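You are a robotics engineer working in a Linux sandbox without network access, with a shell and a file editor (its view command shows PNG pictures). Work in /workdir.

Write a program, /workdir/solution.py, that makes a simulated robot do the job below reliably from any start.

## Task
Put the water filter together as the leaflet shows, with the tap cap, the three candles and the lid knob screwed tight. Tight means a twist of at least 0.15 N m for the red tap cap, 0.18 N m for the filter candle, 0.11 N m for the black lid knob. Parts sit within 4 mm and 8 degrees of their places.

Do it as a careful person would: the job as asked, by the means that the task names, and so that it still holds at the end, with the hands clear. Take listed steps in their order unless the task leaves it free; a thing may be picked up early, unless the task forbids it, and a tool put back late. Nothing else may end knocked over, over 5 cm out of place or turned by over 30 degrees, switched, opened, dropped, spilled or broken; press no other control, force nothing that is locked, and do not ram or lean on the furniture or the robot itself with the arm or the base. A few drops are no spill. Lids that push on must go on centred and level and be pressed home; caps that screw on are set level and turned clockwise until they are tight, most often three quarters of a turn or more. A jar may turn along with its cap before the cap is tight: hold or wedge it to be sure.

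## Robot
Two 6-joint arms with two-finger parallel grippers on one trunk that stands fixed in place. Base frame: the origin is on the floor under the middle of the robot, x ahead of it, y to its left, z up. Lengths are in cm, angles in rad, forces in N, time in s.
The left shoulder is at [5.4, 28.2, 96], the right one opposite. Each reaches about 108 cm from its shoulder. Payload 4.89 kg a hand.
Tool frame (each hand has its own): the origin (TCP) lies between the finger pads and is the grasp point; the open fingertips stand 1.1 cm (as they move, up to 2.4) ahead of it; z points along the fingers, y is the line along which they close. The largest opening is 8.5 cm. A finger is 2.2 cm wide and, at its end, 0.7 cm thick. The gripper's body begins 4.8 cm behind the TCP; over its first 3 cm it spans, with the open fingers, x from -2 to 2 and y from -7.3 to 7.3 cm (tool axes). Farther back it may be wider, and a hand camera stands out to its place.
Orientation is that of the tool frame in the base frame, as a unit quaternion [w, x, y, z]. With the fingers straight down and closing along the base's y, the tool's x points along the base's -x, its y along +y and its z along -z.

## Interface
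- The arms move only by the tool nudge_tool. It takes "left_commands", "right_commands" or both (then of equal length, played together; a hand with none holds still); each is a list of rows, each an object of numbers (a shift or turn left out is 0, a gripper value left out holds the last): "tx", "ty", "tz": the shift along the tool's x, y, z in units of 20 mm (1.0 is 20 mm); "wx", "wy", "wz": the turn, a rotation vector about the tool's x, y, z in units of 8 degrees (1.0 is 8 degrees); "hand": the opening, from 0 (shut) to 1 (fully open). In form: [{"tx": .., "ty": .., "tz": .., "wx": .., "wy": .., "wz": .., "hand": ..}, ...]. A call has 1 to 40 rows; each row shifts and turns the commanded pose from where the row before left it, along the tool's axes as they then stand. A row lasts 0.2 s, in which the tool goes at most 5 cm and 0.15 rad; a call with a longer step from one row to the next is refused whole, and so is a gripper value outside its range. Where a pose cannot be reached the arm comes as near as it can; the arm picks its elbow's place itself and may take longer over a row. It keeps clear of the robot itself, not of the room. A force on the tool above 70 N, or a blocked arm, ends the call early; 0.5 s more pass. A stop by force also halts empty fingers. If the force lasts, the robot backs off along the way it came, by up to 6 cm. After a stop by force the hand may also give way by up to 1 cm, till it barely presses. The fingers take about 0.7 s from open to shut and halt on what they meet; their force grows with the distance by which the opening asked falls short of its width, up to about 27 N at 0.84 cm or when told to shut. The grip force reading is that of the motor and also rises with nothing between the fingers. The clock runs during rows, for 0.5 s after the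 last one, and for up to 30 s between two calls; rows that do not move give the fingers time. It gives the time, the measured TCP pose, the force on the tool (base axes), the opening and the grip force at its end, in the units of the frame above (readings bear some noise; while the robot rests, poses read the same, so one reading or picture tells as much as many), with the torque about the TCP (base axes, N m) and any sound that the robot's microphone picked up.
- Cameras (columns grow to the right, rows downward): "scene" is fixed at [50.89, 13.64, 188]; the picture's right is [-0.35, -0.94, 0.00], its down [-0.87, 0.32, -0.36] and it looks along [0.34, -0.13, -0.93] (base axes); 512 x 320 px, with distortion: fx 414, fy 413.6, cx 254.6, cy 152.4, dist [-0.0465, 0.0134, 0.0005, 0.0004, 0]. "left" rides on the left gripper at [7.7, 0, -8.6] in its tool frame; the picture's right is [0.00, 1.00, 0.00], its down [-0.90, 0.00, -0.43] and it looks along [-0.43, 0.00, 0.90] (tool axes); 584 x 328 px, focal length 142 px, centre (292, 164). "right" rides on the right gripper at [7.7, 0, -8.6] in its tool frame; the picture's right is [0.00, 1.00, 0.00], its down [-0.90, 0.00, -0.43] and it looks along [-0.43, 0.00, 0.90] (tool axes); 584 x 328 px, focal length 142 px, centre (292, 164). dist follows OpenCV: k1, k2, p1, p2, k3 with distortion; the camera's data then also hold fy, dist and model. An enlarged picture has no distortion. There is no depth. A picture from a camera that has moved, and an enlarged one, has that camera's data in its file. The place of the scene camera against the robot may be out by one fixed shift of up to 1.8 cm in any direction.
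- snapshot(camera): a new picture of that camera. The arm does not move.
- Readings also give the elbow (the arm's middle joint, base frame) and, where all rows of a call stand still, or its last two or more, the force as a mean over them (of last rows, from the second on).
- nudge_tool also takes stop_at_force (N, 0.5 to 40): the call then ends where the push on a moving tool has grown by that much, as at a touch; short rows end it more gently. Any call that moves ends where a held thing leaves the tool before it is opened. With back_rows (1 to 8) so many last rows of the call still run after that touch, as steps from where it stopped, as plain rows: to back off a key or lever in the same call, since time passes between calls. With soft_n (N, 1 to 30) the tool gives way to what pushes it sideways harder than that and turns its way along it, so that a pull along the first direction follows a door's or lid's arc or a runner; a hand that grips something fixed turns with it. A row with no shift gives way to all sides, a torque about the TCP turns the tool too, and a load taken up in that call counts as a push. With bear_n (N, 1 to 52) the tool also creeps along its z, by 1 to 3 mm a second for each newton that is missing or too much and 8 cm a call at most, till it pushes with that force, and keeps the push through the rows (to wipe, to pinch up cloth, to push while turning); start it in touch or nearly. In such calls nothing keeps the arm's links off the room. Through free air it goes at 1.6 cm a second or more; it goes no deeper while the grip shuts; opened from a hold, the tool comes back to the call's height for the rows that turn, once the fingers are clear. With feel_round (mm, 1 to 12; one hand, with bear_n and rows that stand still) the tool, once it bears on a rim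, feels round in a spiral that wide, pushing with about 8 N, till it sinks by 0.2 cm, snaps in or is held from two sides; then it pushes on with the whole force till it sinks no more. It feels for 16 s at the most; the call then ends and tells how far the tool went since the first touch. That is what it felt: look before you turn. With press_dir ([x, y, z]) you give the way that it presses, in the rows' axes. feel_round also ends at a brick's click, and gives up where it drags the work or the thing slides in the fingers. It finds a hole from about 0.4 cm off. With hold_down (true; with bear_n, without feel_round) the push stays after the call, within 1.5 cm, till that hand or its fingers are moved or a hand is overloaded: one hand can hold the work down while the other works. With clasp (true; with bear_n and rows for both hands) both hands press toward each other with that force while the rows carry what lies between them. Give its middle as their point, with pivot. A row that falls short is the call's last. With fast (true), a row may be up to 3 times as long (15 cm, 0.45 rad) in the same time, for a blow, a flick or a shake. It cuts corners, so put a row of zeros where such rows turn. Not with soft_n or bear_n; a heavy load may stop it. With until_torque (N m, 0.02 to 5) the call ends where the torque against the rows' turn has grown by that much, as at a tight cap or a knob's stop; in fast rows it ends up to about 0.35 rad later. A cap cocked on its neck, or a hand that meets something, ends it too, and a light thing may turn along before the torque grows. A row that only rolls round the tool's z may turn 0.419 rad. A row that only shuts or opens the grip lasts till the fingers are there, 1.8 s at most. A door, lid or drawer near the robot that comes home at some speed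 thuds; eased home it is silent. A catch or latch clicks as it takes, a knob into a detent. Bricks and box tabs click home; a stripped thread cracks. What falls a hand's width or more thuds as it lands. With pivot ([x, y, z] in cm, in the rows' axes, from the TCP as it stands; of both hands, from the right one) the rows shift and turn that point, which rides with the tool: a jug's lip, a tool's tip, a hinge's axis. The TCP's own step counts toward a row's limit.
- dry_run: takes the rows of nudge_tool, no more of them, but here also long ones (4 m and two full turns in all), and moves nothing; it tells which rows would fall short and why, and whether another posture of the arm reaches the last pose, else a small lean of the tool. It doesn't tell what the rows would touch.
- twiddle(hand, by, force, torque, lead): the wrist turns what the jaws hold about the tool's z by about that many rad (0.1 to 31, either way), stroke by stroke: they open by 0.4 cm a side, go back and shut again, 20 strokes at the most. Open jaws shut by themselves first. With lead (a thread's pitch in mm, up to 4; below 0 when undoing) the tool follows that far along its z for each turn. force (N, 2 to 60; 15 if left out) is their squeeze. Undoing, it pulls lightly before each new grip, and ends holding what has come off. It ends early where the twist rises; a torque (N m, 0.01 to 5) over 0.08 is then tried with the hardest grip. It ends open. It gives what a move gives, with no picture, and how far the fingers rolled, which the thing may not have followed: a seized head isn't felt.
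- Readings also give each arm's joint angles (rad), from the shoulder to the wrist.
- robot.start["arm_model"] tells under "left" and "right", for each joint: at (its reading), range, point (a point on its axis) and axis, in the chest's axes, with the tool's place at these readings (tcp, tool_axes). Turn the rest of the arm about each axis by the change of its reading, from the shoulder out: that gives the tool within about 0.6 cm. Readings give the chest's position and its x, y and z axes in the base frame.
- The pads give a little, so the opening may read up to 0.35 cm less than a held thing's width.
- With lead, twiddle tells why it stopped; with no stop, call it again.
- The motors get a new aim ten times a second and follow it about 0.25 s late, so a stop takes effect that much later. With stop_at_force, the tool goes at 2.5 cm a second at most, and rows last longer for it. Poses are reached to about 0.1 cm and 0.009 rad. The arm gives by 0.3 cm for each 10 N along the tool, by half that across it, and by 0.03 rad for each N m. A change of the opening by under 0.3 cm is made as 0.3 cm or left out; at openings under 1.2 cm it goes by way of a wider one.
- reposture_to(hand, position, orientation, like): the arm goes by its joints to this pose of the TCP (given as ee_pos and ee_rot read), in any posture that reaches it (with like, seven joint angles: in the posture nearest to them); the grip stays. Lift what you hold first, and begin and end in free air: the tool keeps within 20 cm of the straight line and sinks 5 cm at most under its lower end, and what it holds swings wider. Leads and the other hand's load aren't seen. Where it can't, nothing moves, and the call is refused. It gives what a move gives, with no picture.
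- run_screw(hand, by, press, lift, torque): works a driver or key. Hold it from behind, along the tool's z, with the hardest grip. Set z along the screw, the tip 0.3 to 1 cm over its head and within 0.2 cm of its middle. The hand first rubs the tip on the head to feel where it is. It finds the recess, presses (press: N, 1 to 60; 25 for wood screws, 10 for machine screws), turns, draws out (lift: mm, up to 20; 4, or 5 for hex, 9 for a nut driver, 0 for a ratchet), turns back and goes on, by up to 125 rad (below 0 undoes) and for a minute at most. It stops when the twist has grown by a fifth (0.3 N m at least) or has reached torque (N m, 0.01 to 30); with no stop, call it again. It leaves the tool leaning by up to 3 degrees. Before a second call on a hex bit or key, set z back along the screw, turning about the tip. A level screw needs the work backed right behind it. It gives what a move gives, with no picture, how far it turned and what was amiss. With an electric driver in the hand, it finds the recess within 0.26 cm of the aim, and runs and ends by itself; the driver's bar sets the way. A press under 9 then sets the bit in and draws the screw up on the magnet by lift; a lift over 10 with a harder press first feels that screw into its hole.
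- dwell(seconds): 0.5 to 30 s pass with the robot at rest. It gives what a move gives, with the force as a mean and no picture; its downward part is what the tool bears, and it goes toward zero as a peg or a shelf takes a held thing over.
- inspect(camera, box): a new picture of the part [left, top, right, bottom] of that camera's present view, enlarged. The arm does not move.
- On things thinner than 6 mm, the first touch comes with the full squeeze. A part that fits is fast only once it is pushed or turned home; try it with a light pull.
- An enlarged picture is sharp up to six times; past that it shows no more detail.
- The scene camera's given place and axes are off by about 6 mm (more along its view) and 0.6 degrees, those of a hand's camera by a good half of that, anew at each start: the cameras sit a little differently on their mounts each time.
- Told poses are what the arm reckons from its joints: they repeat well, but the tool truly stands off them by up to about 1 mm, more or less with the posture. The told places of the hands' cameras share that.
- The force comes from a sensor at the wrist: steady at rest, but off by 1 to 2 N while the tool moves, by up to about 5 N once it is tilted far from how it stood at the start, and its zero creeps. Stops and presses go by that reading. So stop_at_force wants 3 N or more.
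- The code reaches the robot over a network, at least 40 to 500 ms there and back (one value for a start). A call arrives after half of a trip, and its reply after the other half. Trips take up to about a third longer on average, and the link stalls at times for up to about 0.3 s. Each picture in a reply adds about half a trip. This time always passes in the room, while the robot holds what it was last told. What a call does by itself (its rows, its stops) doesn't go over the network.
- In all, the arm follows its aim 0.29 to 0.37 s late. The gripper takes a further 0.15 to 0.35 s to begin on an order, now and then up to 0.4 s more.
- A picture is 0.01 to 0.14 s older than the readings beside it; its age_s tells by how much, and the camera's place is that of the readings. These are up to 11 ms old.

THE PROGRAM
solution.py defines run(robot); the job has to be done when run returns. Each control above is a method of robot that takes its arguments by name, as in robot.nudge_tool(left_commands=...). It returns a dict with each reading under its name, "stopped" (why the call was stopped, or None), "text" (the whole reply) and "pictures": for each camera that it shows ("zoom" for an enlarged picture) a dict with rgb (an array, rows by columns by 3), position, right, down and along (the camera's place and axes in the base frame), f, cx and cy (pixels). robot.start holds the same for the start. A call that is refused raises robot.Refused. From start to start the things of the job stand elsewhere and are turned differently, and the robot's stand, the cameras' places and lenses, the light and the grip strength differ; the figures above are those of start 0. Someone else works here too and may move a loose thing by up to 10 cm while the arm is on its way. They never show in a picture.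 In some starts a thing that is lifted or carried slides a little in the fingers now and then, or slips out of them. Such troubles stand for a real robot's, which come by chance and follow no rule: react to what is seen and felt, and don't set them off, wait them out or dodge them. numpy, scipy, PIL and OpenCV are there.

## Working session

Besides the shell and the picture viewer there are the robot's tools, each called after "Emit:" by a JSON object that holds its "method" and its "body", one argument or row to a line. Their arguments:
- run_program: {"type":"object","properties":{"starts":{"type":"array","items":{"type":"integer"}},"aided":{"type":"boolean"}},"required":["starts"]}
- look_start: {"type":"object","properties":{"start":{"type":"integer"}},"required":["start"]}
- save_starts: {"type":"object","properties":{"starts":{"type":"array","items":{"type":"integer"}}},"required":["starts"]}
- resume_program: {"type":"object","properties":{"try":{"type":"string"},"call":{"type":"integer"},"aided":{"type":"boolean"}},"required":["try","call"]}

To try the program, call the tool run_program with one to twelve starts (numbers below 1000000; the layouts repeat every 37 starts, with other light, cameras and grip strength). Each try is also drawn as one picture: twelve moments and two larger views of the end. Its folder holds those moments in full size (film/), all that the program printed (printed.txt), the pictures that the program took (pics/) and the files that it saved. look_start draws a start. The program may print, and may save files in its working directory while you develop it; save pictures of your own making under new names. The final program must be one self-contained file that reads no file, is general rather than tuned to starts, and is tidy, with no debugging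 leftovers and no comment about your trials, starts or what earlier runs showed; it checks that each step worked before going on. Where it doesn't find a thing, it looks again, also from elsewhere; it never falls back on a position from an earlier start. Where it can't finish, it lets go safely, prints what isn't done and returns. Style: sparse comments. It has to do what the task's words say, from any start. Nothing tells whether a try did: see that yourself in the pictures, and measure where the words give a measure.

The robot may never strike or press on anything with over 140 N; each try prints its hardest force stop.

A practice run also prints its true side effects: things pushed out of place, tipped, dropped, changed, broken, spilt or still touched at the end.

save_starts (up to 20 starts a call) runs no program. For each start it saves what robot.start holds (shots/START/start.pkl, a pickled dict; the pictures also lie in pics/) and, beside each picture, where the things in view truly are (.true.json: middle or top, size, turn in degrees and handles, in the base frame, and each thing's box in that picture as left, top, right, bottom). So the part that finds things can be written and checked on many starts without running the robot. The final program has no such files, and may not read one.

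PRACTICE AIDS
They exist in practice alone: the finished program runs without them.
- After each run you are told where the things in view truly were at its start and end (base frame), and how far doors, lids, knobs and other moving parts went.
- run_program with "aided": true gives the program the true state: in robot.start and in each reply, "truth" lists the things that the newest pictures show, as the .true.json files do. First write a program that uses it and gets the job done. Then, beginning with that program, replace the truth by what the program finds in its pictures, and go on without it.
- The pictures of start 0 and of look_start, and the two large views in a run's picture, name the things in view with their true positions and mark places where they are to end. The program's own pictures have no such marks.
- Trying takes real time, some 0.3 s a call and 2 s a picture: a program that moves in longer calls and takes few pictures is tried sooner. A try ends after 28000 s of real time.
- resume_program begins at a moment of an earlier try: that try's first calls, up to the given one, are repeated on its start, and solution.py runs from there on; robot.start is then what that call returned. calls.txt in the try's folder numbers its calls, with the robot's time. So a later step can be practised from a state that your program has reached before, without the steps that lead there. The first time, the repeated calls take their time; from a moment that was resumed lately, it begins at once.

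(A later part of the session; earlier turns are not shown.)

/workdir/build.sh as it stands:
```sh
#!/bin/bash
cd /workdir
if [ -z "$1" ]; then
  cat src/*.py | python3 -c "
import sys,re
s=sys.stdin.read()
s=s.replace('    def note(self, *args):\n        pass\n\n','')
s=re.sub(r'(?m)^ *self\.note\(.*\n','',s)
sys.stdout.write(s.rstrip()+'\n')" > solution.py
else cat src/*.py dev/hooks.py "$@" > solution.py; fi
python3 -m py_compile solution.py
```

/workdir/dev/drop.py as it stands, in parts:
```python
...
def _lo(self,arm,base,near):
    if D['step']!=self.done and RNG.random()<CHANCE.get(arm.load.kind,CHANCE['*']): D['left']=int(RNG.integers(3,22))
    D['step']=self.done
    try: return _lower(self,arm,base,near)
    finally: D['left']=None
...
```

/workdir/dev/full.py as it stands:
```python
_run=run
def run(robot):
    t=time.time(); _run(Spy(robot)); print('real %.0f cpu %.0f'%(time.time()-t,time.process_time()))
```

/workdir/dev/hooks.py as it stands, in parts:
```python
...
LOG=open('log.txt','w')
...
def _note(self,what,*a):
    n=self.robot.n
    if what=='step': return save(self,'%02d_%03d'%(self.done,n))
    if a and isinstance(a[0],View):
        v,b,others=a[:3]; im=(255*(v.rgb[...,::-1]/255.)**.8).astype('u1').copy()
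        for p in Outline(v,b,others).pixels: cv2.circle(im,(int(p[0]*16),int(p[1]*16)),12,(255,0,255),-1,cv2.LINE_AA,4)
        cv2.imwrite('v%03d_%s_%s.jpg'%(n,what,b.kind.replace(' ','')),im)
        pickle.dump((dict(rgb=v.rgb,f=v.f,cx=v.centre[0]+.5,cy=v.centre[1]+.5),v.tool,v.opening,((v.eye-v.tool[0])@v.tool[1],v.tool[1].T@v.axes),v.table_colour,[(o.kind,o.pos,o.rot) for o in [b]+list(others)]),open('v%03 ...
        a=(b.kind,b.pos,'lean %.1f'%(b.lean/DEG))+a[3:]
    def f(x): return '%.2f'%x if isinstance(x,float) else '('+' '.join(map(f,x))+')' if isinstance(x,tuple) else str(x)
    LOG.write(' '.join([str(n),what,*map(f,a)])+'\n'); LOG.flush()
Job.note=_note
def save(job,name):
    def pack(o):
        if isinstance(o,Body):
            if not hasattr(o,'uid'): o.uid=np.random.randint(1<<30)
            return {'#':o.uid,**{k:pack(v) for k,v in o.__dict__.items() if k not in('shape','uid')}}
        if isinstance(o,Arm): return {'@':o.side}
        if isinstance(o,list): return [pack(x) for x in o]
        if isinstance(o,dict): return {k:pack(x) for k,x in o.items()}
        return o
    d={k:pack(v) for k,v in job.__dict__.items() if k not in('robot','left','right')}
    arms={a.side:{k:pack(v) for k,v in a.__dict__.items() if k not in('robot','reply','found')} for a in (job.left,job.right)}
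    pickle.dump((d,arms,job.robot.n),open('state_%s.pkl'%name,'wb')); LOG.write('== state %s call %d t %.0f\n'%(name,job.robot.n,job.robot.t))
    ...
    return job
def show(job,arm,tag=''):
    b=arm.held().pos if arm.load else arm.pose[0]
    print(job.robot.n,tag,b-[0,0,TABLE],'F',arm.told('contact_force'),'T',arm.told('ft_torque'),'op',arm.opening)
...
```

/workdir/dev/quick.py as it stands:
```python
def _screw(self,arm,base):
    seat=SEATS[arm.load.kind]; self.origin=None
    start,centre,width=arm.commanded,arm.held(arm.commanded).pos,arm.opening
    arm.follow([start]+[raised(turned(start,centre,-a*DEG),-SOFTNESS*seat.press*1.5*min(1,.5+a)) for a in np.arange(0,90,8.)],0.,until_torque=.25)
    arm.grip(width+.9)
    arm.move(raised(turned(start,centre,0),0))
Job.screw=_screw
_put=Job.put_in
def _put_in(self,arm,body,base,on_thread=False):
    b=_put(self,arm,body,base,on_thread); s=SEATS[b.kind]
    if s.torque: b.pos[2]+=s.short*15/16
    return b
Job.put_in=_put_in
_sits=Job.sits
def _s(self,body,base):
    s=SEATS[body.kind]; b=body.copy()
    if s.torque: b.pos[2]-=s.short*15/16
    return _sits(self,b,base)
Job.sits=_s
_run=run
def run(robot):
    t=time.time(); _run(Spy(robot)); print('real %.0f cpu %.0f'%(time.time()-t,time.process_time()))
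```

```bash
cd /workdir && sed -n 1,380p src/e_job.py
```

```text
# ---------------------------------------------------------------- the job

class Grip:
    """How a part is held: the width, the radius at which that lies, and how low the fingertips come."""

    def __init__(self, width, tips, gap=1.8, radius=0., floor=None, shut=0., tilt_cost=3):
        self.width, self.tips, self.gap, self.radius, self.floor, self.shut = width, tips, gap, radius, floor, shut
        self.tilt_cost = tilt_cost

    def pose(self, body, yaw, tilt, side=0):
        if body.fallen:
            return self.tipping_pose(body, yaw, tilt)
        rot, lean = tool_axes(yaw, tilt), swing(UP, body.rot[:, 2])
        back = .5 * min(1, tilt / (25 * DEG))
        floor = body.ground + .08 - body.pos[2] if self.floor is None else self.floor
        height = max(self.tips, floor + (1.1 - back) * np.sin(tilt))
        point = height * UP + side * self.radius * rot[:, 1] - rot @ [back, 0, finger_tip(self.width)]
        return body.pos + lean @ point, lean @ rot

    def tipping_pose(self, body, yaw, tilt):
        """A hold across a fallen part that keeps the fingertips off the table, also after a quarter turn forward."""
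        length = 2 * body.shape.radius
        if not body.head_down:
            yaw, length = yaw + wrap(bearing(body.rot[:, 2]) - yaw, np.pi), body.shape.height
        rot = tool_axes(yaw, tilt)
        ahead = min(max(length / 2 - .15 - 1.1 * np.cos(tilt), 0), .9 * np.sin(tilt))
        down = min(.9 * np.cos(tilt), body.middle[2] - body.bottom - .1 - 1.1 * abs(np.sin(tilt)))
        return body.middle + ahead * heading(yaw) - down * UP - rot[:, 2] * finger_tip(self.width), rot


class Seat:
    """Where a part goes: how high over the foot of its base.

    Above that place it first meets the base at entry. The hand brings it down to short, or at least to caught,
    from where it finds its own way. If there is a torque it is screwed in until that rises, and then by snug more.
    """

    def __init__(self, side, base, height, entry, short=0., caught=.25, torque=0., snug=0., press=4.):
        self.side, self.base, self.height, self.entry, self.short, self.caught = side, base, height, entry, short, caught
        self.torque, self.snug, self.press = torque, snug, press

    def place(self, base, above=0.):
        return base.pos + (self.height + above) * UP


GRIPS = {
    'pin': Grip(1.2, 2.1),
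    'cap': Grip(3.1, 1.0),
    'cartridge': Grip(4.5, 4.4),
    'plate': Grip(.5, 1.5, gap=1.2, radius=6.84, floor=1.45),
    'washer': Grip(3.0, -.05, gap=1.4, shut=2.4, tilt_cost=9),
    'candle': Grip(3.6, 4.2),
    'ring': Grip(.73, .4, radius=7.53, floor=.3),
    'upper tank': Grip(.3, 7.3, radius=7.35),
    'sieve': Grip(1.6, .5, floor=.48),
    'lid': Grip(2.6, 1.7, floor=1.7),
    'knob': Grip(3.2, .5, floor=.3),
}
SEATS = {
    'pin': Seat('right', 'tap', .5, 2.4, short=.6, caught=2),
    'cap': Seat('right', 'tap', 1.38, 2.5, short=.78, caught=1.4, torque=.15, snug=22 * DEG),
    'cartridge': Seat('right', 'tank', 3.4, 1.1, short=.7, caught=.95),
    'plate': Seat('left', 'tank', 11.7, .8),
    'washer': Seat('left', 'stud', 0, 2, short=1.2, caught=1.92),
    'candle': Seat('right', 'stud', .5, 1.5, short=.8, caught=1.2, torque=.18, snug=6 * DEG),
    'ring': Seat('left', 'plate', 1.3, 1.8, short=1.45, caught=1.7),
    'upper tank': Seat('right', 'plate', 2.18, .92),
    'sieve': Seat('right', 'upper tank', 8.6, 1.4),
    'lid': Seat('left', 'sieve', 1.08, .7),
    'knob': Seat('right', 'lid', 2.8, 1.4, short=.5, caught=1, torque=.11, snug=14 * DEG, press=12),
}
STEPS = [kind for kind in SEATS for _ in range(3 if SEATS[kind].base == 'stud' else 1)]
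LEAST_QUALITY = {'tank': .42, 'plate': .7, 'sieve': .5, 'ring': .5, 'upper tank': .3, 'lid': .45, 'cartridge': .5, 'cap': .4,
                 'pin': .3, 'candle': .38, 'knob': .42, 'washer': .42}
CARRIERS = {'stud': 'plate', 'tap': 'tank'}
FLOORS = {'tank': 3.4, 'plate': 1.3, 'sieve': .33, 'lid': 1.3}
RACK_HEIGHT = 1.3
TAP_RADIUS, TAP_FOOT = 11.92, 4.1
STUD_RADIUS, PLATE_DRAG = 4.0, 5 * DEG
TIP, YAWS = 35 * DEG, np.arange(-160, 161, 20) * DEG
STROKE, THREAD = 90 * DEG, 4 * 360 * DEG
SOFTNESS = .055
SURE = .38
ATTEMPTS = 5


class Job:
    def __init__(self, robot):
        self.robot = robot
        self.left, self.right = Arm(robot, 'left'), Arm(robot, 'right')
        self.active = None
        self.loose, self.built = [], []
        self.rack = 0.
        self.origin = self.let_go = None
        self.done = self.failures = 0

    # ---- the room

    def bodies(self, *without):
        return [b for b in self.built + self.loose if b not in without]

    def part(self, kind):
        parts = [b for b in self.loose if b.kind == kind]
        if not parts:
            raise Trouble(f'cannot find the {kind}')
        return parts[0]

    def fixed(self, *kinds):
        return [b for b in self.built if b.kind in kinds]

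    def forget(self, body):
        self.loose = [b for b in self.loose if b is not body]

    def ground(self, places):
        """How high the surface lies on which something would come to rest."""
        heights = np.full(places.shape[:-1], TABLE)
        for body in self.bodies():
            if body.kind in FLOORS:
                over = span(places - body.pos) < body.shape.radius - .5
                heights = np.maximum(heights, over * (body.pos[2] + FLOORS[body.kind]))
        return heights

    @staticmethod
    def crowding(points, bodies):
        """A cost that grows as the points, or the room straight above them, come near the bodies."""
        cost = 0.
        for body in bodies:
            near = (span(points - body.middle) < body.spread + 1.5) & (points[:, 2] < body.top + 1.5)
            if near.any():
                room = body.distance(points[near]).min()
                cost += 3 * max(0, 1.2 - room) + 30 * max(0, .3 - room)
        return cost

    def strain(self, arm, points, pose, body, rise=4):
        """A cost for a hand at a body: near other parts, the table or the leaflet, or at the end of its reach."""
        spare = min(arm.spare_reach(pose), arm.spare_reach(raised(pose, rise)))
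        if spare < .7 or abs(yaw_of(pose[1]) - arm.facing(pose[0])) > 160 * DEG:
            return np.inf
        points = arm.placed(points, pose)
        beyond = (points[:, 0] - .3 * (points[:, 2] - TABLE)).max() - max(100, body.middle[0] + body.spread + 2)
        low = points[(points - pose[0]) @ pose[1][:, 2] < -4, 2].min() - TABLE
        return self.crowding(points, self.bodies(body)) + .3 * max(0, 3 - spare) + max(0, beyond) + 3 * max(0, 2.5 - low)

    def lift(self, arm, points, pose, margin):
        """How far the hand has to rise from a pose for its points to stand clear over everything."""
        points = arm.placed(points, pose)
        floor = np.full(len(points), TABLE)
        for body in self.bodies():
            over = span(points - body.middle) < body.spread + margin
            floor[over] = np.maximum(floor[over], body.top)
        return max(0, (floor + margin - points[:, 2]).max())

    def travel(self, arm, goal, opening=None, margin=1.5):
        """Takes the hand and its load to a pose, by the lowest way that passes over everything."""
        self.use(arm)
        start = arm.pose
        points = np.vstack([hand_points(arm.opening), hand_points(opening or arm.opening)])[::2]
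        if arm.load:
            rims = [heading(a) * r + z * UP for a in np.arange(24) * np.pi / 12 for z in (0, arm.load.shape.height)
                    for r in (arm.load.shape.radius, arm.load.shape.radius / 2)]
            points = np.vstack([points, arm.load.world(np.array(rims))])
        count = int(span(goal[0] - start[0]) / 1.5 + turn_between(start, goal) / .12) + 3
        poses = blend(start, goal, np.linspace(0, 1, count))
        lifts = np.array([self.lift(arm, points, pose, margin) for pose in poses])
        for i in range(count):
            for j in range(i + 2, count):
                lifts[i:j + 1] = np.maximum(lifts[i:j + 1], np.linspace(lifts[i], lifts[j], j + 1 - i))
        path = [raised(pose, lift) for pose, lift in zip(poses, lifts)]
        step = 2.2 if arm.load else 3.5
        stopped = lifts[0] > .5 and arm.move(path[0], step=step)
        stopped = stopped or arm.move(*path[1:], opening=opening, step=step, trust=.25)
        if stopped:
            raise Trouble(stopped)
        if lifts[-1] > .05 and arm.creep(goal, 6):
            raise Trouble('the hand met something on its way down')

    def use(self, arm):
        """Gives one arm the room: the other draws back."""
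        other, self.active = self.active, arm
        if other is not None and other is not arm:
            self.park(other)
            self.active = arm

    def park(self, arm):
        self.active = arm
        self.travel(arm, (np.array([52, .85 * arm.shoulder[1], TABLE + 34]), tool_axes(0, 0)))

    # ---- finding

    def missing(self):
        have = [b.kind for b in self.bodies()]
        return [kind for kind in LEAST_QUALITY if have.count(kind) < max(STEPS.count(kind), 1)]

    def survey(self, first):
        """Looks down from one high stand after another while a part is missing. Yields (arm, views, area)."""
        stands = [(72, -24, 0), (74, 24, 0), (82, -40, .5), (84, 38, -.3), (78, -8, -.5), (78, 8, .5)]
        if first is self.left:
            stands[:2] = stands[1::-1]
        for x, y, yaw in stands:
            if not self.missing():
                return
            arm = self.left if y > 0 else self.right
            self.travel(arm, (np.array([x, y, TABLE + 38]), tool_axes(yaw, 12 * DEG)), opening=0.)
            if arm.table_colour is None:
                view = arm.picture([142, 0, 442, 168])
                spots = np.array([(x + dx, y + dy * np.sign(y), TABLE) for dx in range(-8, 20) for dy in range(-25, 15)])
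                arm.table_colour = np.median(view.sample(view.tones, view.project(spots[view.sees(spots)])[None])[0], 0)
            yield arm, [arm.picture([142, 0, 442, 168]), arm.picture([188, 75, 396, 192])], (x - 22, 112, y - 38, y + 34)

    def find_all(self):
        """Finds the parts as they have been laid out."""
        sightings = []
        for arm, views, area in self.survey(self.right):
            doubt = 1 if sightings else 1.3
            for kind, view in product(self.missing(), views):
                height = TABLE + RACK_HEIGHT * (kind == 'washer')
                sightings += [(value, body, view, arm) for value, body in search(view, kind, lambda _: height, area, 6)]
            for value, body, view, arm in sorted(sightings, key=lambda s: (-s[1].shape.radius, -s[0])):
                others = self.bodies()
                if (body.kind in self.missing() and value > doubt * LEAST_QUALITY[body.kind] and quality(view, body, others)[1] > .4
                        and all(span(body.pos - b.pos) > body.shape.radius + b.shape.radius - 1 for b in others)):
                    self.note('found', body.kind, body.pos, value)
                    self.loose.append(body)
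                    arm.found[body] = view

    def find_again(self, first):
        """Finds parts that have been moved or dropped, however they have come to lie."""
        ruled_out = []
        for arm, views, area in self.survey(first):
            self.forget_gone(views[0], self.loose)
            for kind in self.missing():
                sightings = [s for view in views for s in search(view, kind, self.ground, area, 8, SHAPES[kind].postures)]
                self.note('sightings', kind, [(round(v, 2), b.middle, round(b.lean / DEG)) for v, b in sorted(sightings, key=lambda s: -s[0])])
                for value, body in sorted(sightings, key=lambda s: -s[0]):
                    if kind in self.missing() and value > .7 * LEAST_QUALITY[kind] and self.apart(body, self.bodies() + ruled_out):
                        if not self.examine(arm, body):
                            ruled_out.append(body)

    @staticmethod
    def apart(body, others):
        return all(np.linalg.norm(body.middle - b.middle) > 2.2 for b in others if b.shape.small == body.shape.small)

    def forget_gone(self, view, bodies):
        """Forgets those bodies that the picture does not show where they stood, and returns them."""
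        gone = []
        for body in bodies:
            _, value, share = refine(view, body, .6, self.bodies(body))
            self.note('around', body.kind, value, share)
            if share > .7 and value < .25:
                gone.append(body)
                self.forget(body)
        return gone

    def examine(self, arm, body):
        """Looks from two sides at how a part lies, and notes it as the next of its kind. Returns whether it is there."""
        kind, others, views = body.kind, self.bodies(), []
        self.loose.append(body)
        for swivel in (-.9, .9):
            self.visit(arm, body, 15 + body.spread, swivel, 30 * DEG, views)
            views.append(arm.look(body, margin=3))
        self.forget(body)
        place = np.r_[body.middle[:2], self.ground(body.middle)]
        guesses = [resting(kind, place, rot) for rot in body.shape.postures]
        if kind == 'washer':
            guesses.append(Body(kind, np.r_[place[:2], TABLE + RACK_HEIGHT]))
        found = [locate(views, guess, others) for guess in guesses]
        value, body = max(found, key=lambda f: f[0])
        if f'{kind} bore' in SHAPES:
            reverse = locate(views, resting(kind, place, body.rot * [-1, 1, -1]), others)[1]
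            self.note('bore', bore_shows(views, body, others), bore_shows(views, reverse, others))
            body = max(body, reverse, key=lambda guess: bore_shows(views, guess, others))
        self.note('examine', views[0], body, others, value, body.middle, np.array([f[0] for f in found]))
        self.note('examine2', views[1], body, others)
        if value < LEAST_QUALITY[kind] or not self.apart(body, others):
            return False
        body.ground = self.ground(body.middle)
        self.loose.insert(0, body)
        return True

    def viewpoint(self, arm, body, distance, swivel=0., tilt=10 * DEG, unlike=()):
        """A pose from which the camera has the body in the free part of its picture, and not as in some earlier views."""
        points = hand_points(FULL_OPENING)
        screens = [b for b in self.bodies(body) if not b.shape.glass] if body in self.loose else []
        swivels = [share * swivel for share in (1, .8, .6, .3, 0)] + [-1.3, 1.3, -1.8, 1.8, 0]
        for yaw, lean in product(swivels, [tilt, *np.arange(0, 46, 5) * DEG]):
            rot = tool_axes(arm.facing(body.pos) + yaw, lean)
            pose = body.middle - distance * rot @ [-np.sin(.2), 0, np.cos(.2)] - rot @ CAMERA[0], rot
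            pose = raised(pose, max(body.top + 6 - pose[0][2], self.lift(arm, points, pose, 3)))
            eye = pose[0] + rot @ CAMERA[0]
            if (arm.spare_reach(pose) > 1.5 and all(unit(eye - body.middle) @ unit(v.eye - body.middle) < .85 for v in unlike)
                    and not any(b.shape.hides(b.local(body.middle[None]), b.local(eye))[0] for b in screens)):
                break
        return pose

    def visit(self, arm, body, *where):
        self.travel(arm, self.viewpoint(arm, body, *where), opening=FULL_OPENING)

    def calibrate(self, arm, kind):
        """Finds how the camera really sits, from views of one part with the hand turned and tilted."""
        self.find_all()
        body, views = self.part(kind), []
        for distance, swivel, tilt in ((24, -1.1, 10), (21, 0, 35), (24, 1.1, 10), (21, 0, 0)):
            self.visit(arm, body, distance, swivel, tilt * DEG)
            views.append(arm.look(body, margin=2))
        guess = body.copy()
        mount = calibrate(views, guess, self.bodies(body), CAMERA)
        values = [quality(view, guess, self.bodies(body), .3)[0] for view in views]
        self.note('calibrate', kind, mount[0] - CAMERA[0], guess.pos, np.array(values))
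        if min(values) < .6 - .04 * self.failures:
            self.forget(body)
            raise Trouble(f'the views of the {kind} do not agree')
        arm.mount, arm.shift = mount, (TABLE - guess.pos[2]) * UP
        arm.offset, body.pos = arm.offset + arm.shift, guess.pos + arm.shift
        for other in self.loose:
            if other in arm.found and other is not body:
                arm.found[other].set_mount(mount)
                fit([arm.found[other]], slide(arm.found[other], other, 1.2))
                self.note('again', other.kind, other.pos)

    def measure(self, arm, body, radius=1., slack=FLAT, least_share=.2, held=False):
        """Fits the body to a new picture. Returns whether it is there, or None if too little of it is in sight."""
        view = arm.look(body, margin=radius + .6)
        others = self.bodies(body) + ([arm.held(view.tool)] if arm.load and not held else [])
        guess, value, share = refine(view, body, radius, others, slack=slack)
        self.note('measure', view, guess, others, value, share, guess.pos - body.pos)
        if share < least_share:
            return None
        if value > SURE * (.8 if body.shape.glass else 1):
            body.pos, body.rot = guess.pos, guess.rot
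            return True
        return False

    def track(self, arm, base, radius, **options):
        """Measures a part of the filter; what is built on it and under it follows."""
        before = base.pos
        seen = self.measure(arm, base, radius, **options)
        after, base.pos = base.pos, before
        if base.kind == 'stud':
            centre = self.fixed('plate')[0].pos
            spin = turn((bearing(after - centre) - bearing(before - centre)) * UP)
            for body in self.fixed('stud', 'washer', 'candle'):
                body.pos = centre + spin @ (body.pos - centre)
            base.pos = after
        else:
            self.shift_filter(after - before)
        return seen

    def shift_filter(self, shift):
        for body in self.built:
            body.pos = body.pos + shift

    @staticmethod
    def align(view, carrier, bodies, reach):
        """Swings the bodies round their carrier to where they agree best with the picture."""
        def swung(angle):
            return [Body(b.kind, carrier.pos + turn(angle * UP) @ (b.pos - carrier.pos)) for b in bodies]

        def agreement(group):
            return sum(np.prod(quality(view, b, [carrier] + [o for o in group if o is not b])) for b in group)

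        for body, best in zip(bodies, max(map(swung, np.arange(-reach, reach, 1.5 * DEG)), key=agreement)):
            body.pos = best.pos
        return bodies

    def find_studs(self, arm, plate):
        studs = [Body('stud', plate.pos + STUD_RADIUS * heading(k * 120 * DEG) + FLOORS['plate'] * UP) for k in range(3)]
        return self.align(arm.look(plate), plate, studs, 60 * DEG)

    def plate_turn(self, spoke):
        """How far the plate has to turn for one stud to point away from the tap once a candle has dragged it."""
        return wrap(bearing(self.fixed('tank')[0].pos - self.fixed('tap')[0].pos) + PLATE_DRAG - bearing(spoke), 120 * DEG)

    def find_filter(self, arm):
        """Looks for the filter from high up: where it stands, and how its tap and its studs are turned."""
        top = max(self.fixed('tank', 'plate', 'upper tank', 'sieve', 'lid'), key=lambda b: b.top)
        self.visit(arm, top, 32, .5 * (-1) ** self.failures * min(self.failures, 1))
        x, y, z = top.pos
        found = search(arm.look(top, margin=11), top.kind, lambda _: z, (x - 12, x + 12, y - 12, y + 12))
        self.note('filter', top.kind, top.pos, [(round(v, 2), b.pos) for v, b in found])
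        if not found or found[0][0] < .6 * LEAST_QUALITY[top.kind]:
```

```bash
cd /workdir && sed -n '381,$p' src/e_job.py
```

```text
            raise Trouble('cannot find the filter')
        shift = found[0][1].pos - top.pos
        self.shift_filter(shift)
        if span(shift) > 2:
            self.visit(arm, top, 32)
        if top.kind in CARRIERS.values():
            self.track(arm, top, .8)
            view = arm.look(self.fixed('tank')[0], top, margin=6)
            self.align(view, self.fixed('tank')[0], self.fixed('tap', 'pin', 'cap'), 80 * DEG)
            self.align(view, top, self.fixed('stud', 'washer', 'candle'), 60 * DEG)

    def look_at(self, arm, base):
        """Takes a close look at the part of the filter on which the next one goes."""
        whole = self.fixed('plate')[0] if base.kind == 'stud' else base
        for swivel in (0, .7, -.7):
            self.visit(arm, whole, {'tap': 17, 'tank': 27, 'upper tank': 25}.get(whole.kind, 21), swivel)
            if self.track(arm, whole, 1.2) and (base is whole or self.track(arm, base, .8) is not False):
                return
            self.find_filter(arm)
        raise Trouble(f'cannot make out the {base.kind}')

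    def note(self, *args):
        pass

    # ---- taking

    def plan(self, arm, body, base, yaw_change=None):
        """The hand's turn and tilt for taking the body and for setting it on its base: (yaw, yaw there, tilt, side)."""
        grip, seat = GRIPS[body.kind], SEATS[body.kind]
        goal = Body(body.kind, seat.place(base, 0 if seat.torque else seat.short + .4))
        rise = {'cartridge': 11, 'ring': 8.5, 'upper tank': 8.5}.get(body.kind, seat.entry + 3)
        opened, shut = hand_points(grip.width + grip.gap), hand_points(grip.width + .9)
        turns, strokes = np.arange(-120, 121, 10) * DEG, round(STROKE / (10 * DEG)) if seat.torque else 0
        liking = .7 * (-1) ** self.failures * (self.failures > 1)

        def cost(part, yaw, tilt, side, points, rise):
            liked = arm.facing(part.pos) + liking
            return self.strain(arm, points, grip.pose(part, yaw, tilt, side), part, rise) + .3 * (yaw - liked) ** 2

        best = (np.inf,)
        on_rack = body.kind == 'washer' and abs(body.pos[2] - body.ground - RACK_HEIGHT) < .5
        yaws, there = [self.rack] if on_rack else arm.facing(body.pos) + turns, arm.facing(goal.pos) + turns
        for tilt in np.arange(0, 51, 5) * DEG:
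            if grip.tilt_cost * tilt > best[0]:
                break
            for side in (-1, 1) if grip.radius else (0,):
                takes = [cost(body, yaw, tilt, side, opened, 4) + grip.tilt_cost * tilt for yaw in yaws]
                if yaw_change is not None:
                    for take, yaw in zip(takes, yaws):
                        best = min(best, (take + cost(goal, yaw + yaw_change, tilt, side, shut, rise), yaw, yaw + yaw_change, tilt, side))
                    continue
                puts = np.array([cost(goal, yaw, tilt, side, shut, 0) for yaw in there])
                over = np.array([arm.spare_reach(raised(grip.pose(goal, yaw, tilt, side), rise)) < .7 for yaw in there])
                puts = [puts[k - strokes:k + 1].mean() + puts[k - strokes:k + 1].max() if k >= strokes and not over[k] else np.inf
                        for k in range(len(puts))]
                best = min(best, (min(takes) + min(puts) / 2, yaws[np.argmin(takes)], there[np.argmin(puts)], tilt, side))
        if not np.isfinite(best[0]):
            self.forget(body)
            raise Trouble(f'cannot reach the {body.kind}')
        self.note('plan', body.kind, best[0], np.round(np.array(best[1:4]) / DEG), best[4])
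        return best[1:]

    def take(self, arm, body, yaw, tilt, side=0):
        """Closes the fingers on the body."""
        grip = GRIPS[body.kind]
        around = [b for b in self.loose if span(b.middle - body.middle) < 14 + b.spread + body.spread and b is not body]
        tips = body.bottom + (0 if body.fallen else grip.tips)
        rise = body.top + 2.5 - tips
        high = max([rise] + [b.top + 1.5 - tips for b in around])
        self.travel(arm, raised(grip.pose(body, yaw, tilt, side), high), opening=grip.width + grip.gap)
        gone = around and self.failures < 2 and self.forget_gone(arm.look(body, margin=12), around)
        if gone:
            raise Trouble(f'the {gone[0].kind} is not where it was')
        self.forget(body)
        if not self.measure(arm, body, 1.):
            raise Trouble(f'the {body.kind} is not where it was')
        pose = grip.pose(body, yaw, tilt, side)
        if high > rise + .5 and arm.creep(raised(pose, rise), 5):
            raise Trouble('the hand met something on its way down')
        arm.move(raised(pose, rise - 1), trust=.5)
        if arm.creep(pose) or not self.measure(arm, body, .4):
            raise Trouble(f'the fingers do not stand round the {body.kind}')
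        width = arm.grip(grip.shut)
        self.note('width', width, arm.told('finger_force'))
        if not -.45 < width - grip.width < .25:
            raise Trouble(f'the fingers did not close on the {body.kind}')
        arm.hold(body)
        arm.load.pos[1] = -side * grip.radius
        self.origin = body.copy(), pose[1]

    def set_down(self, arm, goal, near):
        """Lowers the held part until it rests on something, where and as the goal stands."""
        pose = arm.pose_for(goal.pos, near, goal.rot[:, 2])
        self.travel(arm, raised(pose, 3))
        if not arm.creep(raised(pose, 1), trust=1):
            arm.creep(raised(pose, -1.5), 3, step=.15)

    def plan_tipping(self, arm, body):
        """How best to take a fallen part: (cost, yaw, tilt, whether it can be tipped toward standing from that hold)."""
        grip, foot = GRIPS[body.kind], bearing(-body.rot[:, 2])
        points, ways = hand_points(grip.width + grip.gap), []
        for yaw, tilt in product(YAWS if body.head_down else (foot, wrap(foot + np.pi)), (TIP, TIP / 2, 0, -TIP / 2)):
            tips = tilt == TIP and (body.head_down or body.shape.reversible or yaw == foot)
            cost = self.strain(arm, points, grip.pose(body, yaw, tilt), body) + .2 * yaw ** 2
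            ways.append((cost + (0 if tips else 5 + abs(tilt)), yaw, tilt, tips))
        return min(ways)

    def plan_laying(self, arm, tilt):
        """A free place for the held part, with the hand at a tilt: (the part as it would lie there, the hand's axes)."""
        points, best = hand_points(arm.opening + 2), (np.inf,)
        for x, y, yaw in product(range(66, 88, 3), range(0, 43, 3), YAWS):
            near = tool_axes(yaw, tilt)
            axis = near @ arm.load.rot[:, 2]
            level = swing(axis, np.sign(axis[2]) * UP if abs(axis[2]) > .7 else heading(bearing(axis)))
            goal = resting(arm.load.kind, np.array([x, y * np.sign(arm.shoulder[1]), TABLE]), level @ near @ arm.load.rot)
            room = min(span(goal.middle - b.middle) - b.spread for b in self.bodies())
            cost = max(0, 8 - room) + .03 * span(goal.middle - arm.pose[0])
            if cost < best[0]:
                cost += self.strain(arm, points, arm.pose_for(goal.pos, near, goal.rot[:, 2]), goal)
            if cost < best[0] and span(goal.rot[:, 2]) > .7:
                cost += self.plan_tipping(arm, goal)[0]
            if cost < best[0]:
                best = cost, goal, near
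        self.note('lay', best[1].middle, best[1].lean / DEG, yaw_of(best[2]) / DEG, best[0])
        return best[1:]

    def tip_up(self, arm, body):
        """Tips a fallen part a quarter turn toward standing or, with no room for that, only moves it to a free place."""
        cost, yaw, tilt, tips = self.plan_tipping(arm, body)
        self.note('tip', body.kind, body.middle, body.lean / DEG, yaw / DEG, tilt / DEG, tips, cost)
        if not np.isfinite(cost):
            self.forget(body)
            raise Trouble(f'cannot reach the {body.kind}')
        self.take(arm, body, yaw, tilt)
        arm.move(raised(arm.commanded, 1.5), step=.6)
        goal, near = self.plan_laying(arm, tilt - np.pi / 2 * tips)
        self.set_down(arm, goal, near)
        self.release(arm, GRIPS[body.kind].gap)
        if not self.examine(arm, goal):
            raise Trouble(f'the {body.kind} has rolled away')

    def release(self, arm, gap):
        arm.grip(GRIPS[arm.load.kind].width + gap)
        self.let_go, arm.load = arm.held().pos, None
        arm.move(raised(arm.commanded, 4), step=1.5, trust=1)

    def standing(self, arm, kind):
        """The next part of a kind, stood up again if it has fallen over."""
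        self.find_again(arm)
        for _ in range(4):
            if not self.part(kind).fallen:
                return self.part(kind)
            self.tip_up(arm, self.part(kind))
        raise Trouble(f'the {kind} does not stand')

    @staticmethod
    def holds(arm):
        grip = GRIPS[arm.load.kind]
        return max(grip.width - .5, grip.shut + .12) < arm.opening < grip.width + .5

    def check_load(self, arm):
        """Measures how the part sits in the fingers."""
        kind = arm.load.kind
        if not self.holds(arm):
            raise Trouble(f'the {kind} has slipped out of the fingers')
        view = arm.look(arm.held(), margin=1.2)
        before, axes = arm.held(view.tool), view.tool[1]
        others = self.bodies()
        big = before.shape.radius > 5
        squash = axes @ np.diag([1, arm.opening / 3.2 if kind == 'washer' else 1, 1]) @ axes.T
        body, value, share = refine(view, Body(kind, before.pos, squash @ before.rot), .8, others, axes.T[[0, 2]],
                                    slack=(.4, .3 if big else .03, .4, .1 if big else .01, .1, 1e-4), axes=axes,
                                    reach=.6 if big else .2)
        self.note('load', view, body, others, value, share, (body.pos - before.pos) @ axes)
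        if value < SURE * (.8 if body.shape.glass else 1):
            raise Trouble(f'the {kind} has slid in the fingers')
        body.rot = swing(before.rot[:, 2], unit(body.rot[:, 2])) @ before.rot
        sight = unit(before.middle - view.eye)
        if not big and np.linalg.norm(np.cross(body.pos - before.pos, sight)) < .12:
            body.pos -= sight * ((body.pos - before.pos) @ sight)
        arm.hold(body, view.tool)

    # ---- placing

    def lower(self, arm, base, near):
        """Brings the held part over its base and lets it down into its seat."""
        kind, seat = arm.load.kind, SEATS[arm.load.kind]

        def pose(height, aside=0.):
            return arm.pose_for(seat.place(base, height) + aside * heading(yaw_of(near)), near)

        hover = seat.entry + (3 if kind == 'candle' else 2)
        around = [b.top - seat.place(base)[2] + 1.5 for b in self.fixed('candle') if arm.load.shape.radius > 5]
        self.travel(arm, pose(max([hover] + around)))
        for aside in (0, .12, -.12, 0):
            self.check_load(arm)
            if arm.creep(pose(hover), 5):
                continue
            if all(self.track(arm, b, .5, least_share=.35) is False for b in [base] + self.fixed(CARRIERS.get(base.kind))):
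                raise Trouble(f'the {base.kind} is not where it was')
            if not (arm.creep(pose(seat.entry + 1, aside), trust=1) or arm.creep(pose(seat.entry + .3, aside), trust=1)):
                self.note('over', arm.held().pos - seat.place(base))
                for force in (3,) if kind == 'washer' else (4, 6):
                    arm.creep(pose(seat.short - .5, aside), force, step=.15)
                    height = (arm.held().pos - seat.place(base))[2]
                    self.note('down', force, arm.held().pos - seat.place(base))
                    if height < seat.short + .25:
                        break
                if height < seat.caught:
                    return
            arm.move(raised(arm.commanded, hover), step=1)
        raise Trouble(f'the {kind} does not go into its seat')

    def screw(self, arm, base):
        """Turns the held part clockwise, stroke by stroke, until it is tight. Ends with open fingers."""
        kind, seat = arm.load.kind, SEATS[arm.load.kind]
        rot, foot, width = arm.commanded[1], arm.held(arm.commanded).pos, arm.opening
        left = THREAD * np.clip((foot - seat.place(base))[2] / seat.short + .1, 0, 1)
        self.origin, slow = None, False

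        def pose(angle, depth=0.):
            return raised(turned((foot - rot @ arm.load.pos, rot), foot, -angle), -depth)

        def sunk(angle):
            return seat.short * np.clip(angle, 0, max(left, 0)) / THREAD

        for count in range(int(2 * THREAD / STROKE)):
            overdue = left < -3 * STROKE
            give = SOFTNESS * seat.press * (1.5 if slow or overdue or count == 0 else 1)
            step = 2 if slow else 8.15 if left > 1.2 * STROKE else 5
            angles = np.arange(0, STROKE + 1e-6, step * DEG)[:37]
            stopped = arm.follow([arm.commanded, pose(0, give / 2)] + [pose(a, sunk(a) + give) for a in angles], 0.,
                                 until_torque=seat.torque * (1.2 if overdue else 1.5))
            angle = yaw_of(rot) - yaw_of(arm.pose[1])
            self.note('stroke', count, angle / DEG, arm.told('contact_force'), bool(stopped), arm.told('ft_torque')[2], self.robot.t)
            if stopped and 'torque' not in stopped:
                raise Trouble(stopped)
            if arm.opening < width - .4:
                raise Trouble(f'the fingers have lost the {kind}')
            if stopped and slow and angle < 25 * DEG:
                arm.follow([pose(a, sunk(angle) + give) for a in angle + np.arange(0, seat.snug + 1e-6, 2 * DEG)])
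                angle, twist = angle + seat.snug, arm.twist(foot)
                self.note('twist', arm.torques)
                arm.grip(width + .9)
                twist -= arm.twist(foot)
                self.note('twist', kind, twist, arm.torques)
                if twist > 1.3 * seat.torque:
                    return
            foot = foot - sunk(angle) * UP
            left, slow = left - angle, bool(stopped)
            back = np.linspace(angle, 0, int(max(angle, 0) / (8.3 * DEG)) + 2)
            arm.follow([arm.commanded] + [pose(a) for a in back[1:]], width + .9)
            if count == 0 or count % 3 == 1:
                body = Body(kind, arm.held().pos)
                if self.measure(arm, body, .4, (.5, .5, .5) + FLAT[3:], held=True):
                    foot = foot + body.pos - arm.held().pos
                    if base.kind == 'stud':
                        centre = self.fixed('plate')[0].pos
                        foot = centre + turn(np.clip(self.plate_turn(foot - centre), -.05, .05) * UP) @ (foot - centre)
                    arm.follow([pose(0)])
        raise Trouble(f'the {kind} does not get tight')

    def press(self, arm, point, force):
        """Presses straight down on a point with the shut fingers."""
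        rot = arm.commanded[1]
        pose = point - rot[:, 2] * finger_tip(0), rot
        self.travel(arm, raised(pose, 2), opening=0.)
        if arm.creep(raised(pose, -1)):
            arm.bear(force, 3)
        arm.move(raised(pose, 4), step=1.5, trust=1)

    # ---- checking

    @staticmethod
    def play(body):
        """How a part that has been let go may shift and lean."""
        lean = .1 if body.shape.radius > 2 else 1e-4
        return .2, .2, 1, lean, lean, 1e-4

    def sits(self, body, base):
        miss = body.pos - SEATS[body.kind].place(base)
        self.note('seated', body.kind, miss, body.lean / DEG)
        return abs(miss[2]) < .25 and span(miss) < 1.5 and body.lean < 4 * DEG

    def seen_seated(self, arm, body, base):
        return self.measure(arm, body, .3, self.play(body)) and self.sits(body, base)

    def on_seat(self, arm, kind, base):
        """The part, if it has been left on or in its seat."""
        seat, others = SEATS[kind], self.bodies()
        if self.let_go is None or span(self.let_go - base.pos) > 8:
            return None
        guesses = [Body(kind, seat.place(base, height)) for height in np.arange(0, seat.entry + .3, .4)]
        self.visit(arm, guesses[0], 22, 0, 25 * DEG)
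        view = arm.look(guesses[0], guesses[-1], margin=2)
        guesses = [refine(view, guess, 1, others, slack=self.play(guess))[0] for guess in guesses]
        body = max(guesses, key=lambda guess: quality(view, guess, others)[0])
        self.note('onseat', view, body, others, *quality(view, body, others), body.pos - seat.place(base))
        return body if quality(view, body, others)[0] > .8 * LEAST_QUALITY[kind] else None

    # ---- the steps

    def base_for(self, kind):
        bases = self.fixed(SEATS[kind].base)
        free = [b for b in bases if all(span(b.pos - other.pos) > 2 for other in self.fixed(kind))]
        return max(free, key=lambda b: b.pos[0])

    def put_in(self, arm, body, base, on_thread=False):
        """Takes the body to its seat, screws it in if need be, and lets go. Returns the body as it should then stand."""
        seat, yaw_change = SEATS[body.kind], None
        if body.kind == 'plate':
            self.visit(arm, body, 20)
            self.measure(arm, body)
            yaw_change = self.plate_turn(self.find_studs(arm, body)[0].pos - body.pos)
        yaw, there, tilt, side = self.plan(arm, body, base, yaw_change)
        self.take(arm, body, there if on_thread else yaw, tilt, side)
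        if not on_thread:
            arm.move(raised(arm.commanded, 1.5), step=.6)
            self.check_load(arm)
            self.lower(arm, base, tool_axes(there, tilt))
        if seat.torque:
            self.screw(arm, base)
        self.release(arm, .9)
        return Body(body.kind, np.r_[self.let_go[:2], seat.place(base)[2]])

    def fit_part(self, kind):
        seat, base = SEATS[kind], self.base_for(kind)
        arm = getattr(self, seat.side)
        body = self.on_seat(arm, kind, base)
        if body is None:
            self.let_go = None
            body = self.standing(arm, kind)
            self.look_at(arm, base)
            body = self.put_in(arm, body, base)
        elif seat.torque or not (kind == 'cartridge' or self.sits(body, base)):
            body = self.put_in(arm, body, base, on_thread=bool(seat.torque))
        for force in (20, 35, 50) if kind == 'cartridge' else (0,):
            if force:
                self.press(arm, body.pos + (body.shape.height + .3) * UP, force)
            if self.seen_seated(arm, body, base):
                self.built.append(Body(kind, seat.place(base)))
                self.let_go = None
                return
        raise Trouble(f'the {kind} does not sit in its place')

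    def note_studs(self):
        plate = self.fixed('plate')[0]
        self.look_at(self.left, plate)
        self.built += self.find_studs(self.left, plate)

    def take_stock(self):
        self.find_all()
        self.loose.sort(key=lambda b: b.pos[0])
        washers = [b.pos for b in self.loose if b.kind == 'washer']
        if len(washers) < 2:
            raise Trouble('cannot find the washers')
        self.rack = bearing(washers[-1] - washers[0])
        tank = self.part('tank')
        self.forget(tank)
        self.built = [tank, Body('tap', tank.pos + [-TAP_RADIUS, 0, TAP_FOOT])]

    def recover(self, arm):
        """Puts back what the hand still holds, and draws it clear."""
        if arm.load:
            self.let_go = arm.held().pos
            if self.origin and self.holds(arm):
                try:
                    self.set_down(arm, *self.origin)
                except Trouble as trouble:
                    print(f'While putting the {arm.load.kind} back: {trouble}.')
                self.let_go = arm.held().pos
        if arm.told('finger_force') > 3:
            arm.grip(min(arm.opening + 1.2, FULL_OPENING))
        arm.load = None
        arm.move(raised(arm.commanded, 5), step=1.5, trust=1)

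    def persist(self, step, *arguments):
        """Does a step; where it goes wrong, tidies up and tries again."""
        for self.failures in range(ATTEMPTS):
            try:
                return step(*arguments)
            except Trouble as trouble:
                print(f'Setback: {trouble}.')
                self.recover(self.active)
                if self.failures == ATTEMPTS - 1:
                    raise

    def prepare(self):
        self.persist(self.park, self.left)
        self.persist(self.find_all)
        self.persist(self.calibrate, self.left, 'plate')
        self.persist(self.calibrate, self.right, 'sieve')
        self.persist(self.take_stock)
        self.persist(self.find_filter, self.right)

    def assemble(self):
        for kind in STEPS[self.done:]:
            self.note('step', kind)
            self.persist(self.fit_part, kind)
            self.done += 1
            if kind == 'plate':
                self.persist(self.note_studs)


def run(robot):
    job = Job(robot)
    try:
        job.prepare()
        job.assemble()
        print('The filter is put together.')
    except Trouble as trouble:
        print(f'Stopped: {trouble}. Not done: {", ".join(STEPS[job.done:])}.')
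    try:
        job.persist(job.park, job.active)
    except Trouble as trouble:
        print(f'The hand could not draw back: {trouble}.')
```

```bash
cd /workdir && python3 - <<'E'
s=open('dev/hooks.py').read()
s=s.replace("    if what=='step': return save(self,'%02d_%03d'%(self.done,n))\n","    if what=='step': LOG.write('== step %d %s call %d t %.0f\\n'%(self.done,a[0],n,self.robot.t)); return\n")
i=s.index('def save(job,name)'); j=s.index('def show(job')
s=s[:i]+s[j:]
open('dev/hooks.py','w').write(s)
s=open('dev/drop.py').read()
s=s.replace("D['left']=int(RNG.integers(3,22))","D['left']=int(RNG.integers(2,16))")
open('dev/drop.py','w').write(s)
E
cat dev/stats.py | head -40; cat last.sh; ./build.sh dev/quick.py dev/drop.py; ls runs | tail -15; ls start0/pics
```

```text
import sys,glob,re,collections,numpy as np
np.set_printoptions(precision=2,suppress=True,linewidth=200)
S=collections.defaultdict(list)
def vecs(l): return [np.array(v.split(),float) for v in re.findall(r'\[([^\]]*)\]',l)]
for pre in sys.argv[1:]:
  for d in sorted(glob.glob('runs/'+pre+'*')):
    kind=None
    for l in open(d+'/log.txt'):
        w=l.split()
        if l.startswith(('==','>>')): continue
        tag=d.split('start')[1]+':'+w[0]
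        if w[1] in('measure','load'):
            k=l.split('[')[0].split(None,2)[2].strip(); m=re.search(r'lean (\S+) (\S+) (\S+)',l); v=vecs(l)
            if float(m[3])>.2: S[w[1]+' '+k+' q'].append((float(m[2]),tag))
            S[w[1]+' '+k+' -shift'].append((-np.linalg.norm(v[1]),tag))
        if w[1]=='plan':
            kind=l.split('[')[0].split(None,2)[2].rsplit(None,1)[0]; S['plan '+kind+' -cost'].append((-float(l.split('[')[0].split()[-1]),tag+' '+str(vecs(l)[0])))
        if w[1]=='down': S['down %s %s'%(kind,w[2])].append((-vecs(l)[0][2],tag))
        if w[1]=='seated':
            v=vecs(l)[0]; S['seated '+kind+' -dz'].append((-abs(v[2]),tag)); S['seated '+kind+' -xy'].append((-np.hypot(*v[:2]),tag)); S['seated '+kind+' -lean'].append((-float(w[-1]),tag))
for k in sorted(S):
    v=sorted(S[k]); print(k,len(v),'med %.2f'%abs(v[len(v)//2][0]),'|',', '.join('%.2f %s'%(abs(a),t) for a,t in v[:3]))
#!/bin/bash
cd /workdir; d=$(ls -d runs/${2:-}* | tail -1); echo $d; tail -${1:-200} $d/log.txt | cut -c1-220
038_start5
038_start6
038_start7
039_start0
039_start1
039_start10
039_start11
039_start2
039_start3
039_start4
039_start5
039_start6
039_start7
039_start8
039_start9
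000_left.json
000_left.png
000_right.json
000_right.png
000_scene.json
000_scene.png
```

View /workdir/start0/pics/000_scene.png

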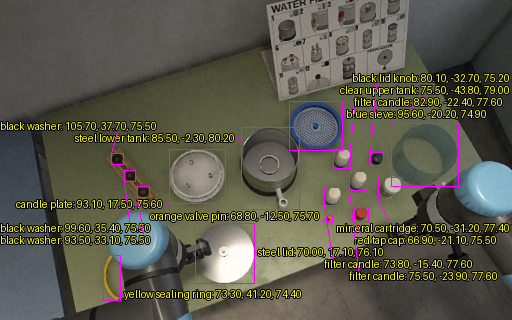

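Emit:
{"method": "run_program", "body": {
  "starts": [1],
  "aided": true
}}

```text
start 1: the program ran to its end; ended at 1060 s after 555 calls; force stops 0; side effects: none; picture: runs/040_start1/film.png
truly, at the start (base frame, cm): steel lower tank middle [84.6, -2.8, 80.2], turned -91.0 degrees; orange valve pin middle [69.3, -10.8, 75.7], turned -69.0 degrees; mineral cartridge middle [67.4, -23.7, 77.4], turned -84.0 degrees; candle plate middle [93.5, 19.1, 75.6], turned -95.0 degrees; black washer middle [97.4, 33.9, 75.5], turned -86.0 degrees; black washer middle [90.9, 33.4, 75.5], turned -86.0 degrees; black washer middle [84.4, 32.9, 75.5], turned -86.0 degrees; yellow sealing ring middle [69.4, 35.9, 74.4], turned -93.0 degrees; clear upper tank middle [75.2, -45.3, 79.0], turned -89.0 degrees; blue sieve middle [94.1, -21.9, 74.9], turned -86.0 degrees; steel lid middle [72.3, 16.4, 76.1], turned -99.0 degrees; red tap cap middle [79.2, -23.7, 75.5], turned -119.0 degrees; filter candle middle [81.5, -15.4, 77.6], turned -94.0 degrees; filter candle middle [73.5, -20.6, 77.6], turned -84.0 degrees; filter candle middle [76.3, -31.3, 77.6], turned -112.0 degrees; black lid knob middle [91.6, -37.6, 75.2], turned -70.0 degrees
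truly, at the end (base frame, cm): steel lower tank middle [84.5, -2.8, 80.2], turned -90.0 degrees; orange valve pin middle [75.0, -2.8, 80.3], turned -63.0 degrees; mineral cartridge middle [87.1, -2.8, 80.8], turned -69.0 degrees; candle plate middle [87.0, -2.7, 87.3], turned -88.0 degrees; black washer middle [84.9, 0.6, 87.2], turned -150.0 degrees; black washer middle [85.1, -6.2, 87.2], turned -56.0 degrees; black washer middle [91.0, -2.6, 87.2], turned -90.0 degrees; yellow sealing ring middle [86.9, -2.7, 87.4], turned 170.0 degrees; clear upper tank middle [87.0, -2.7, 92.9], turned -108.0 degrees; blue sieve middle [86.9, -2.7, 97.4], turned -63.0 degrees; steel lid middle [87.0, -2.7, 99.7], turned -110.0 degrees; red tap cap middle [75.1, -2.8, 81.8], turned 92.0 degrees; filter candle middle [84.9, 0.7, 91.8], turned -142.0 degrees; filter candle middle [91.0, -2.6, 91.8], turned -113.0 degrees; filter candle middle [85.1, -6.2, 91.8], turned 94.0 degrees; black lid knob middle [87.0, -2.7, 102.1], turned -78.0 degrees
DROP cartridge at [ 71.37 -19.49  83.9 ]
DROP washer at [89.45 23.41 82.  ]
Setback: the fingers do not stand round the washer.
DROP candle at [ 80.99 -18.21  85.89]
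DROP knob at [ 89.11 -17.83  97.77]
The filter is put together.
real 1205 cpu 115
```

```bash
cd /workdir && ./build.sh dev/full.py
```

```text
(no output)
```

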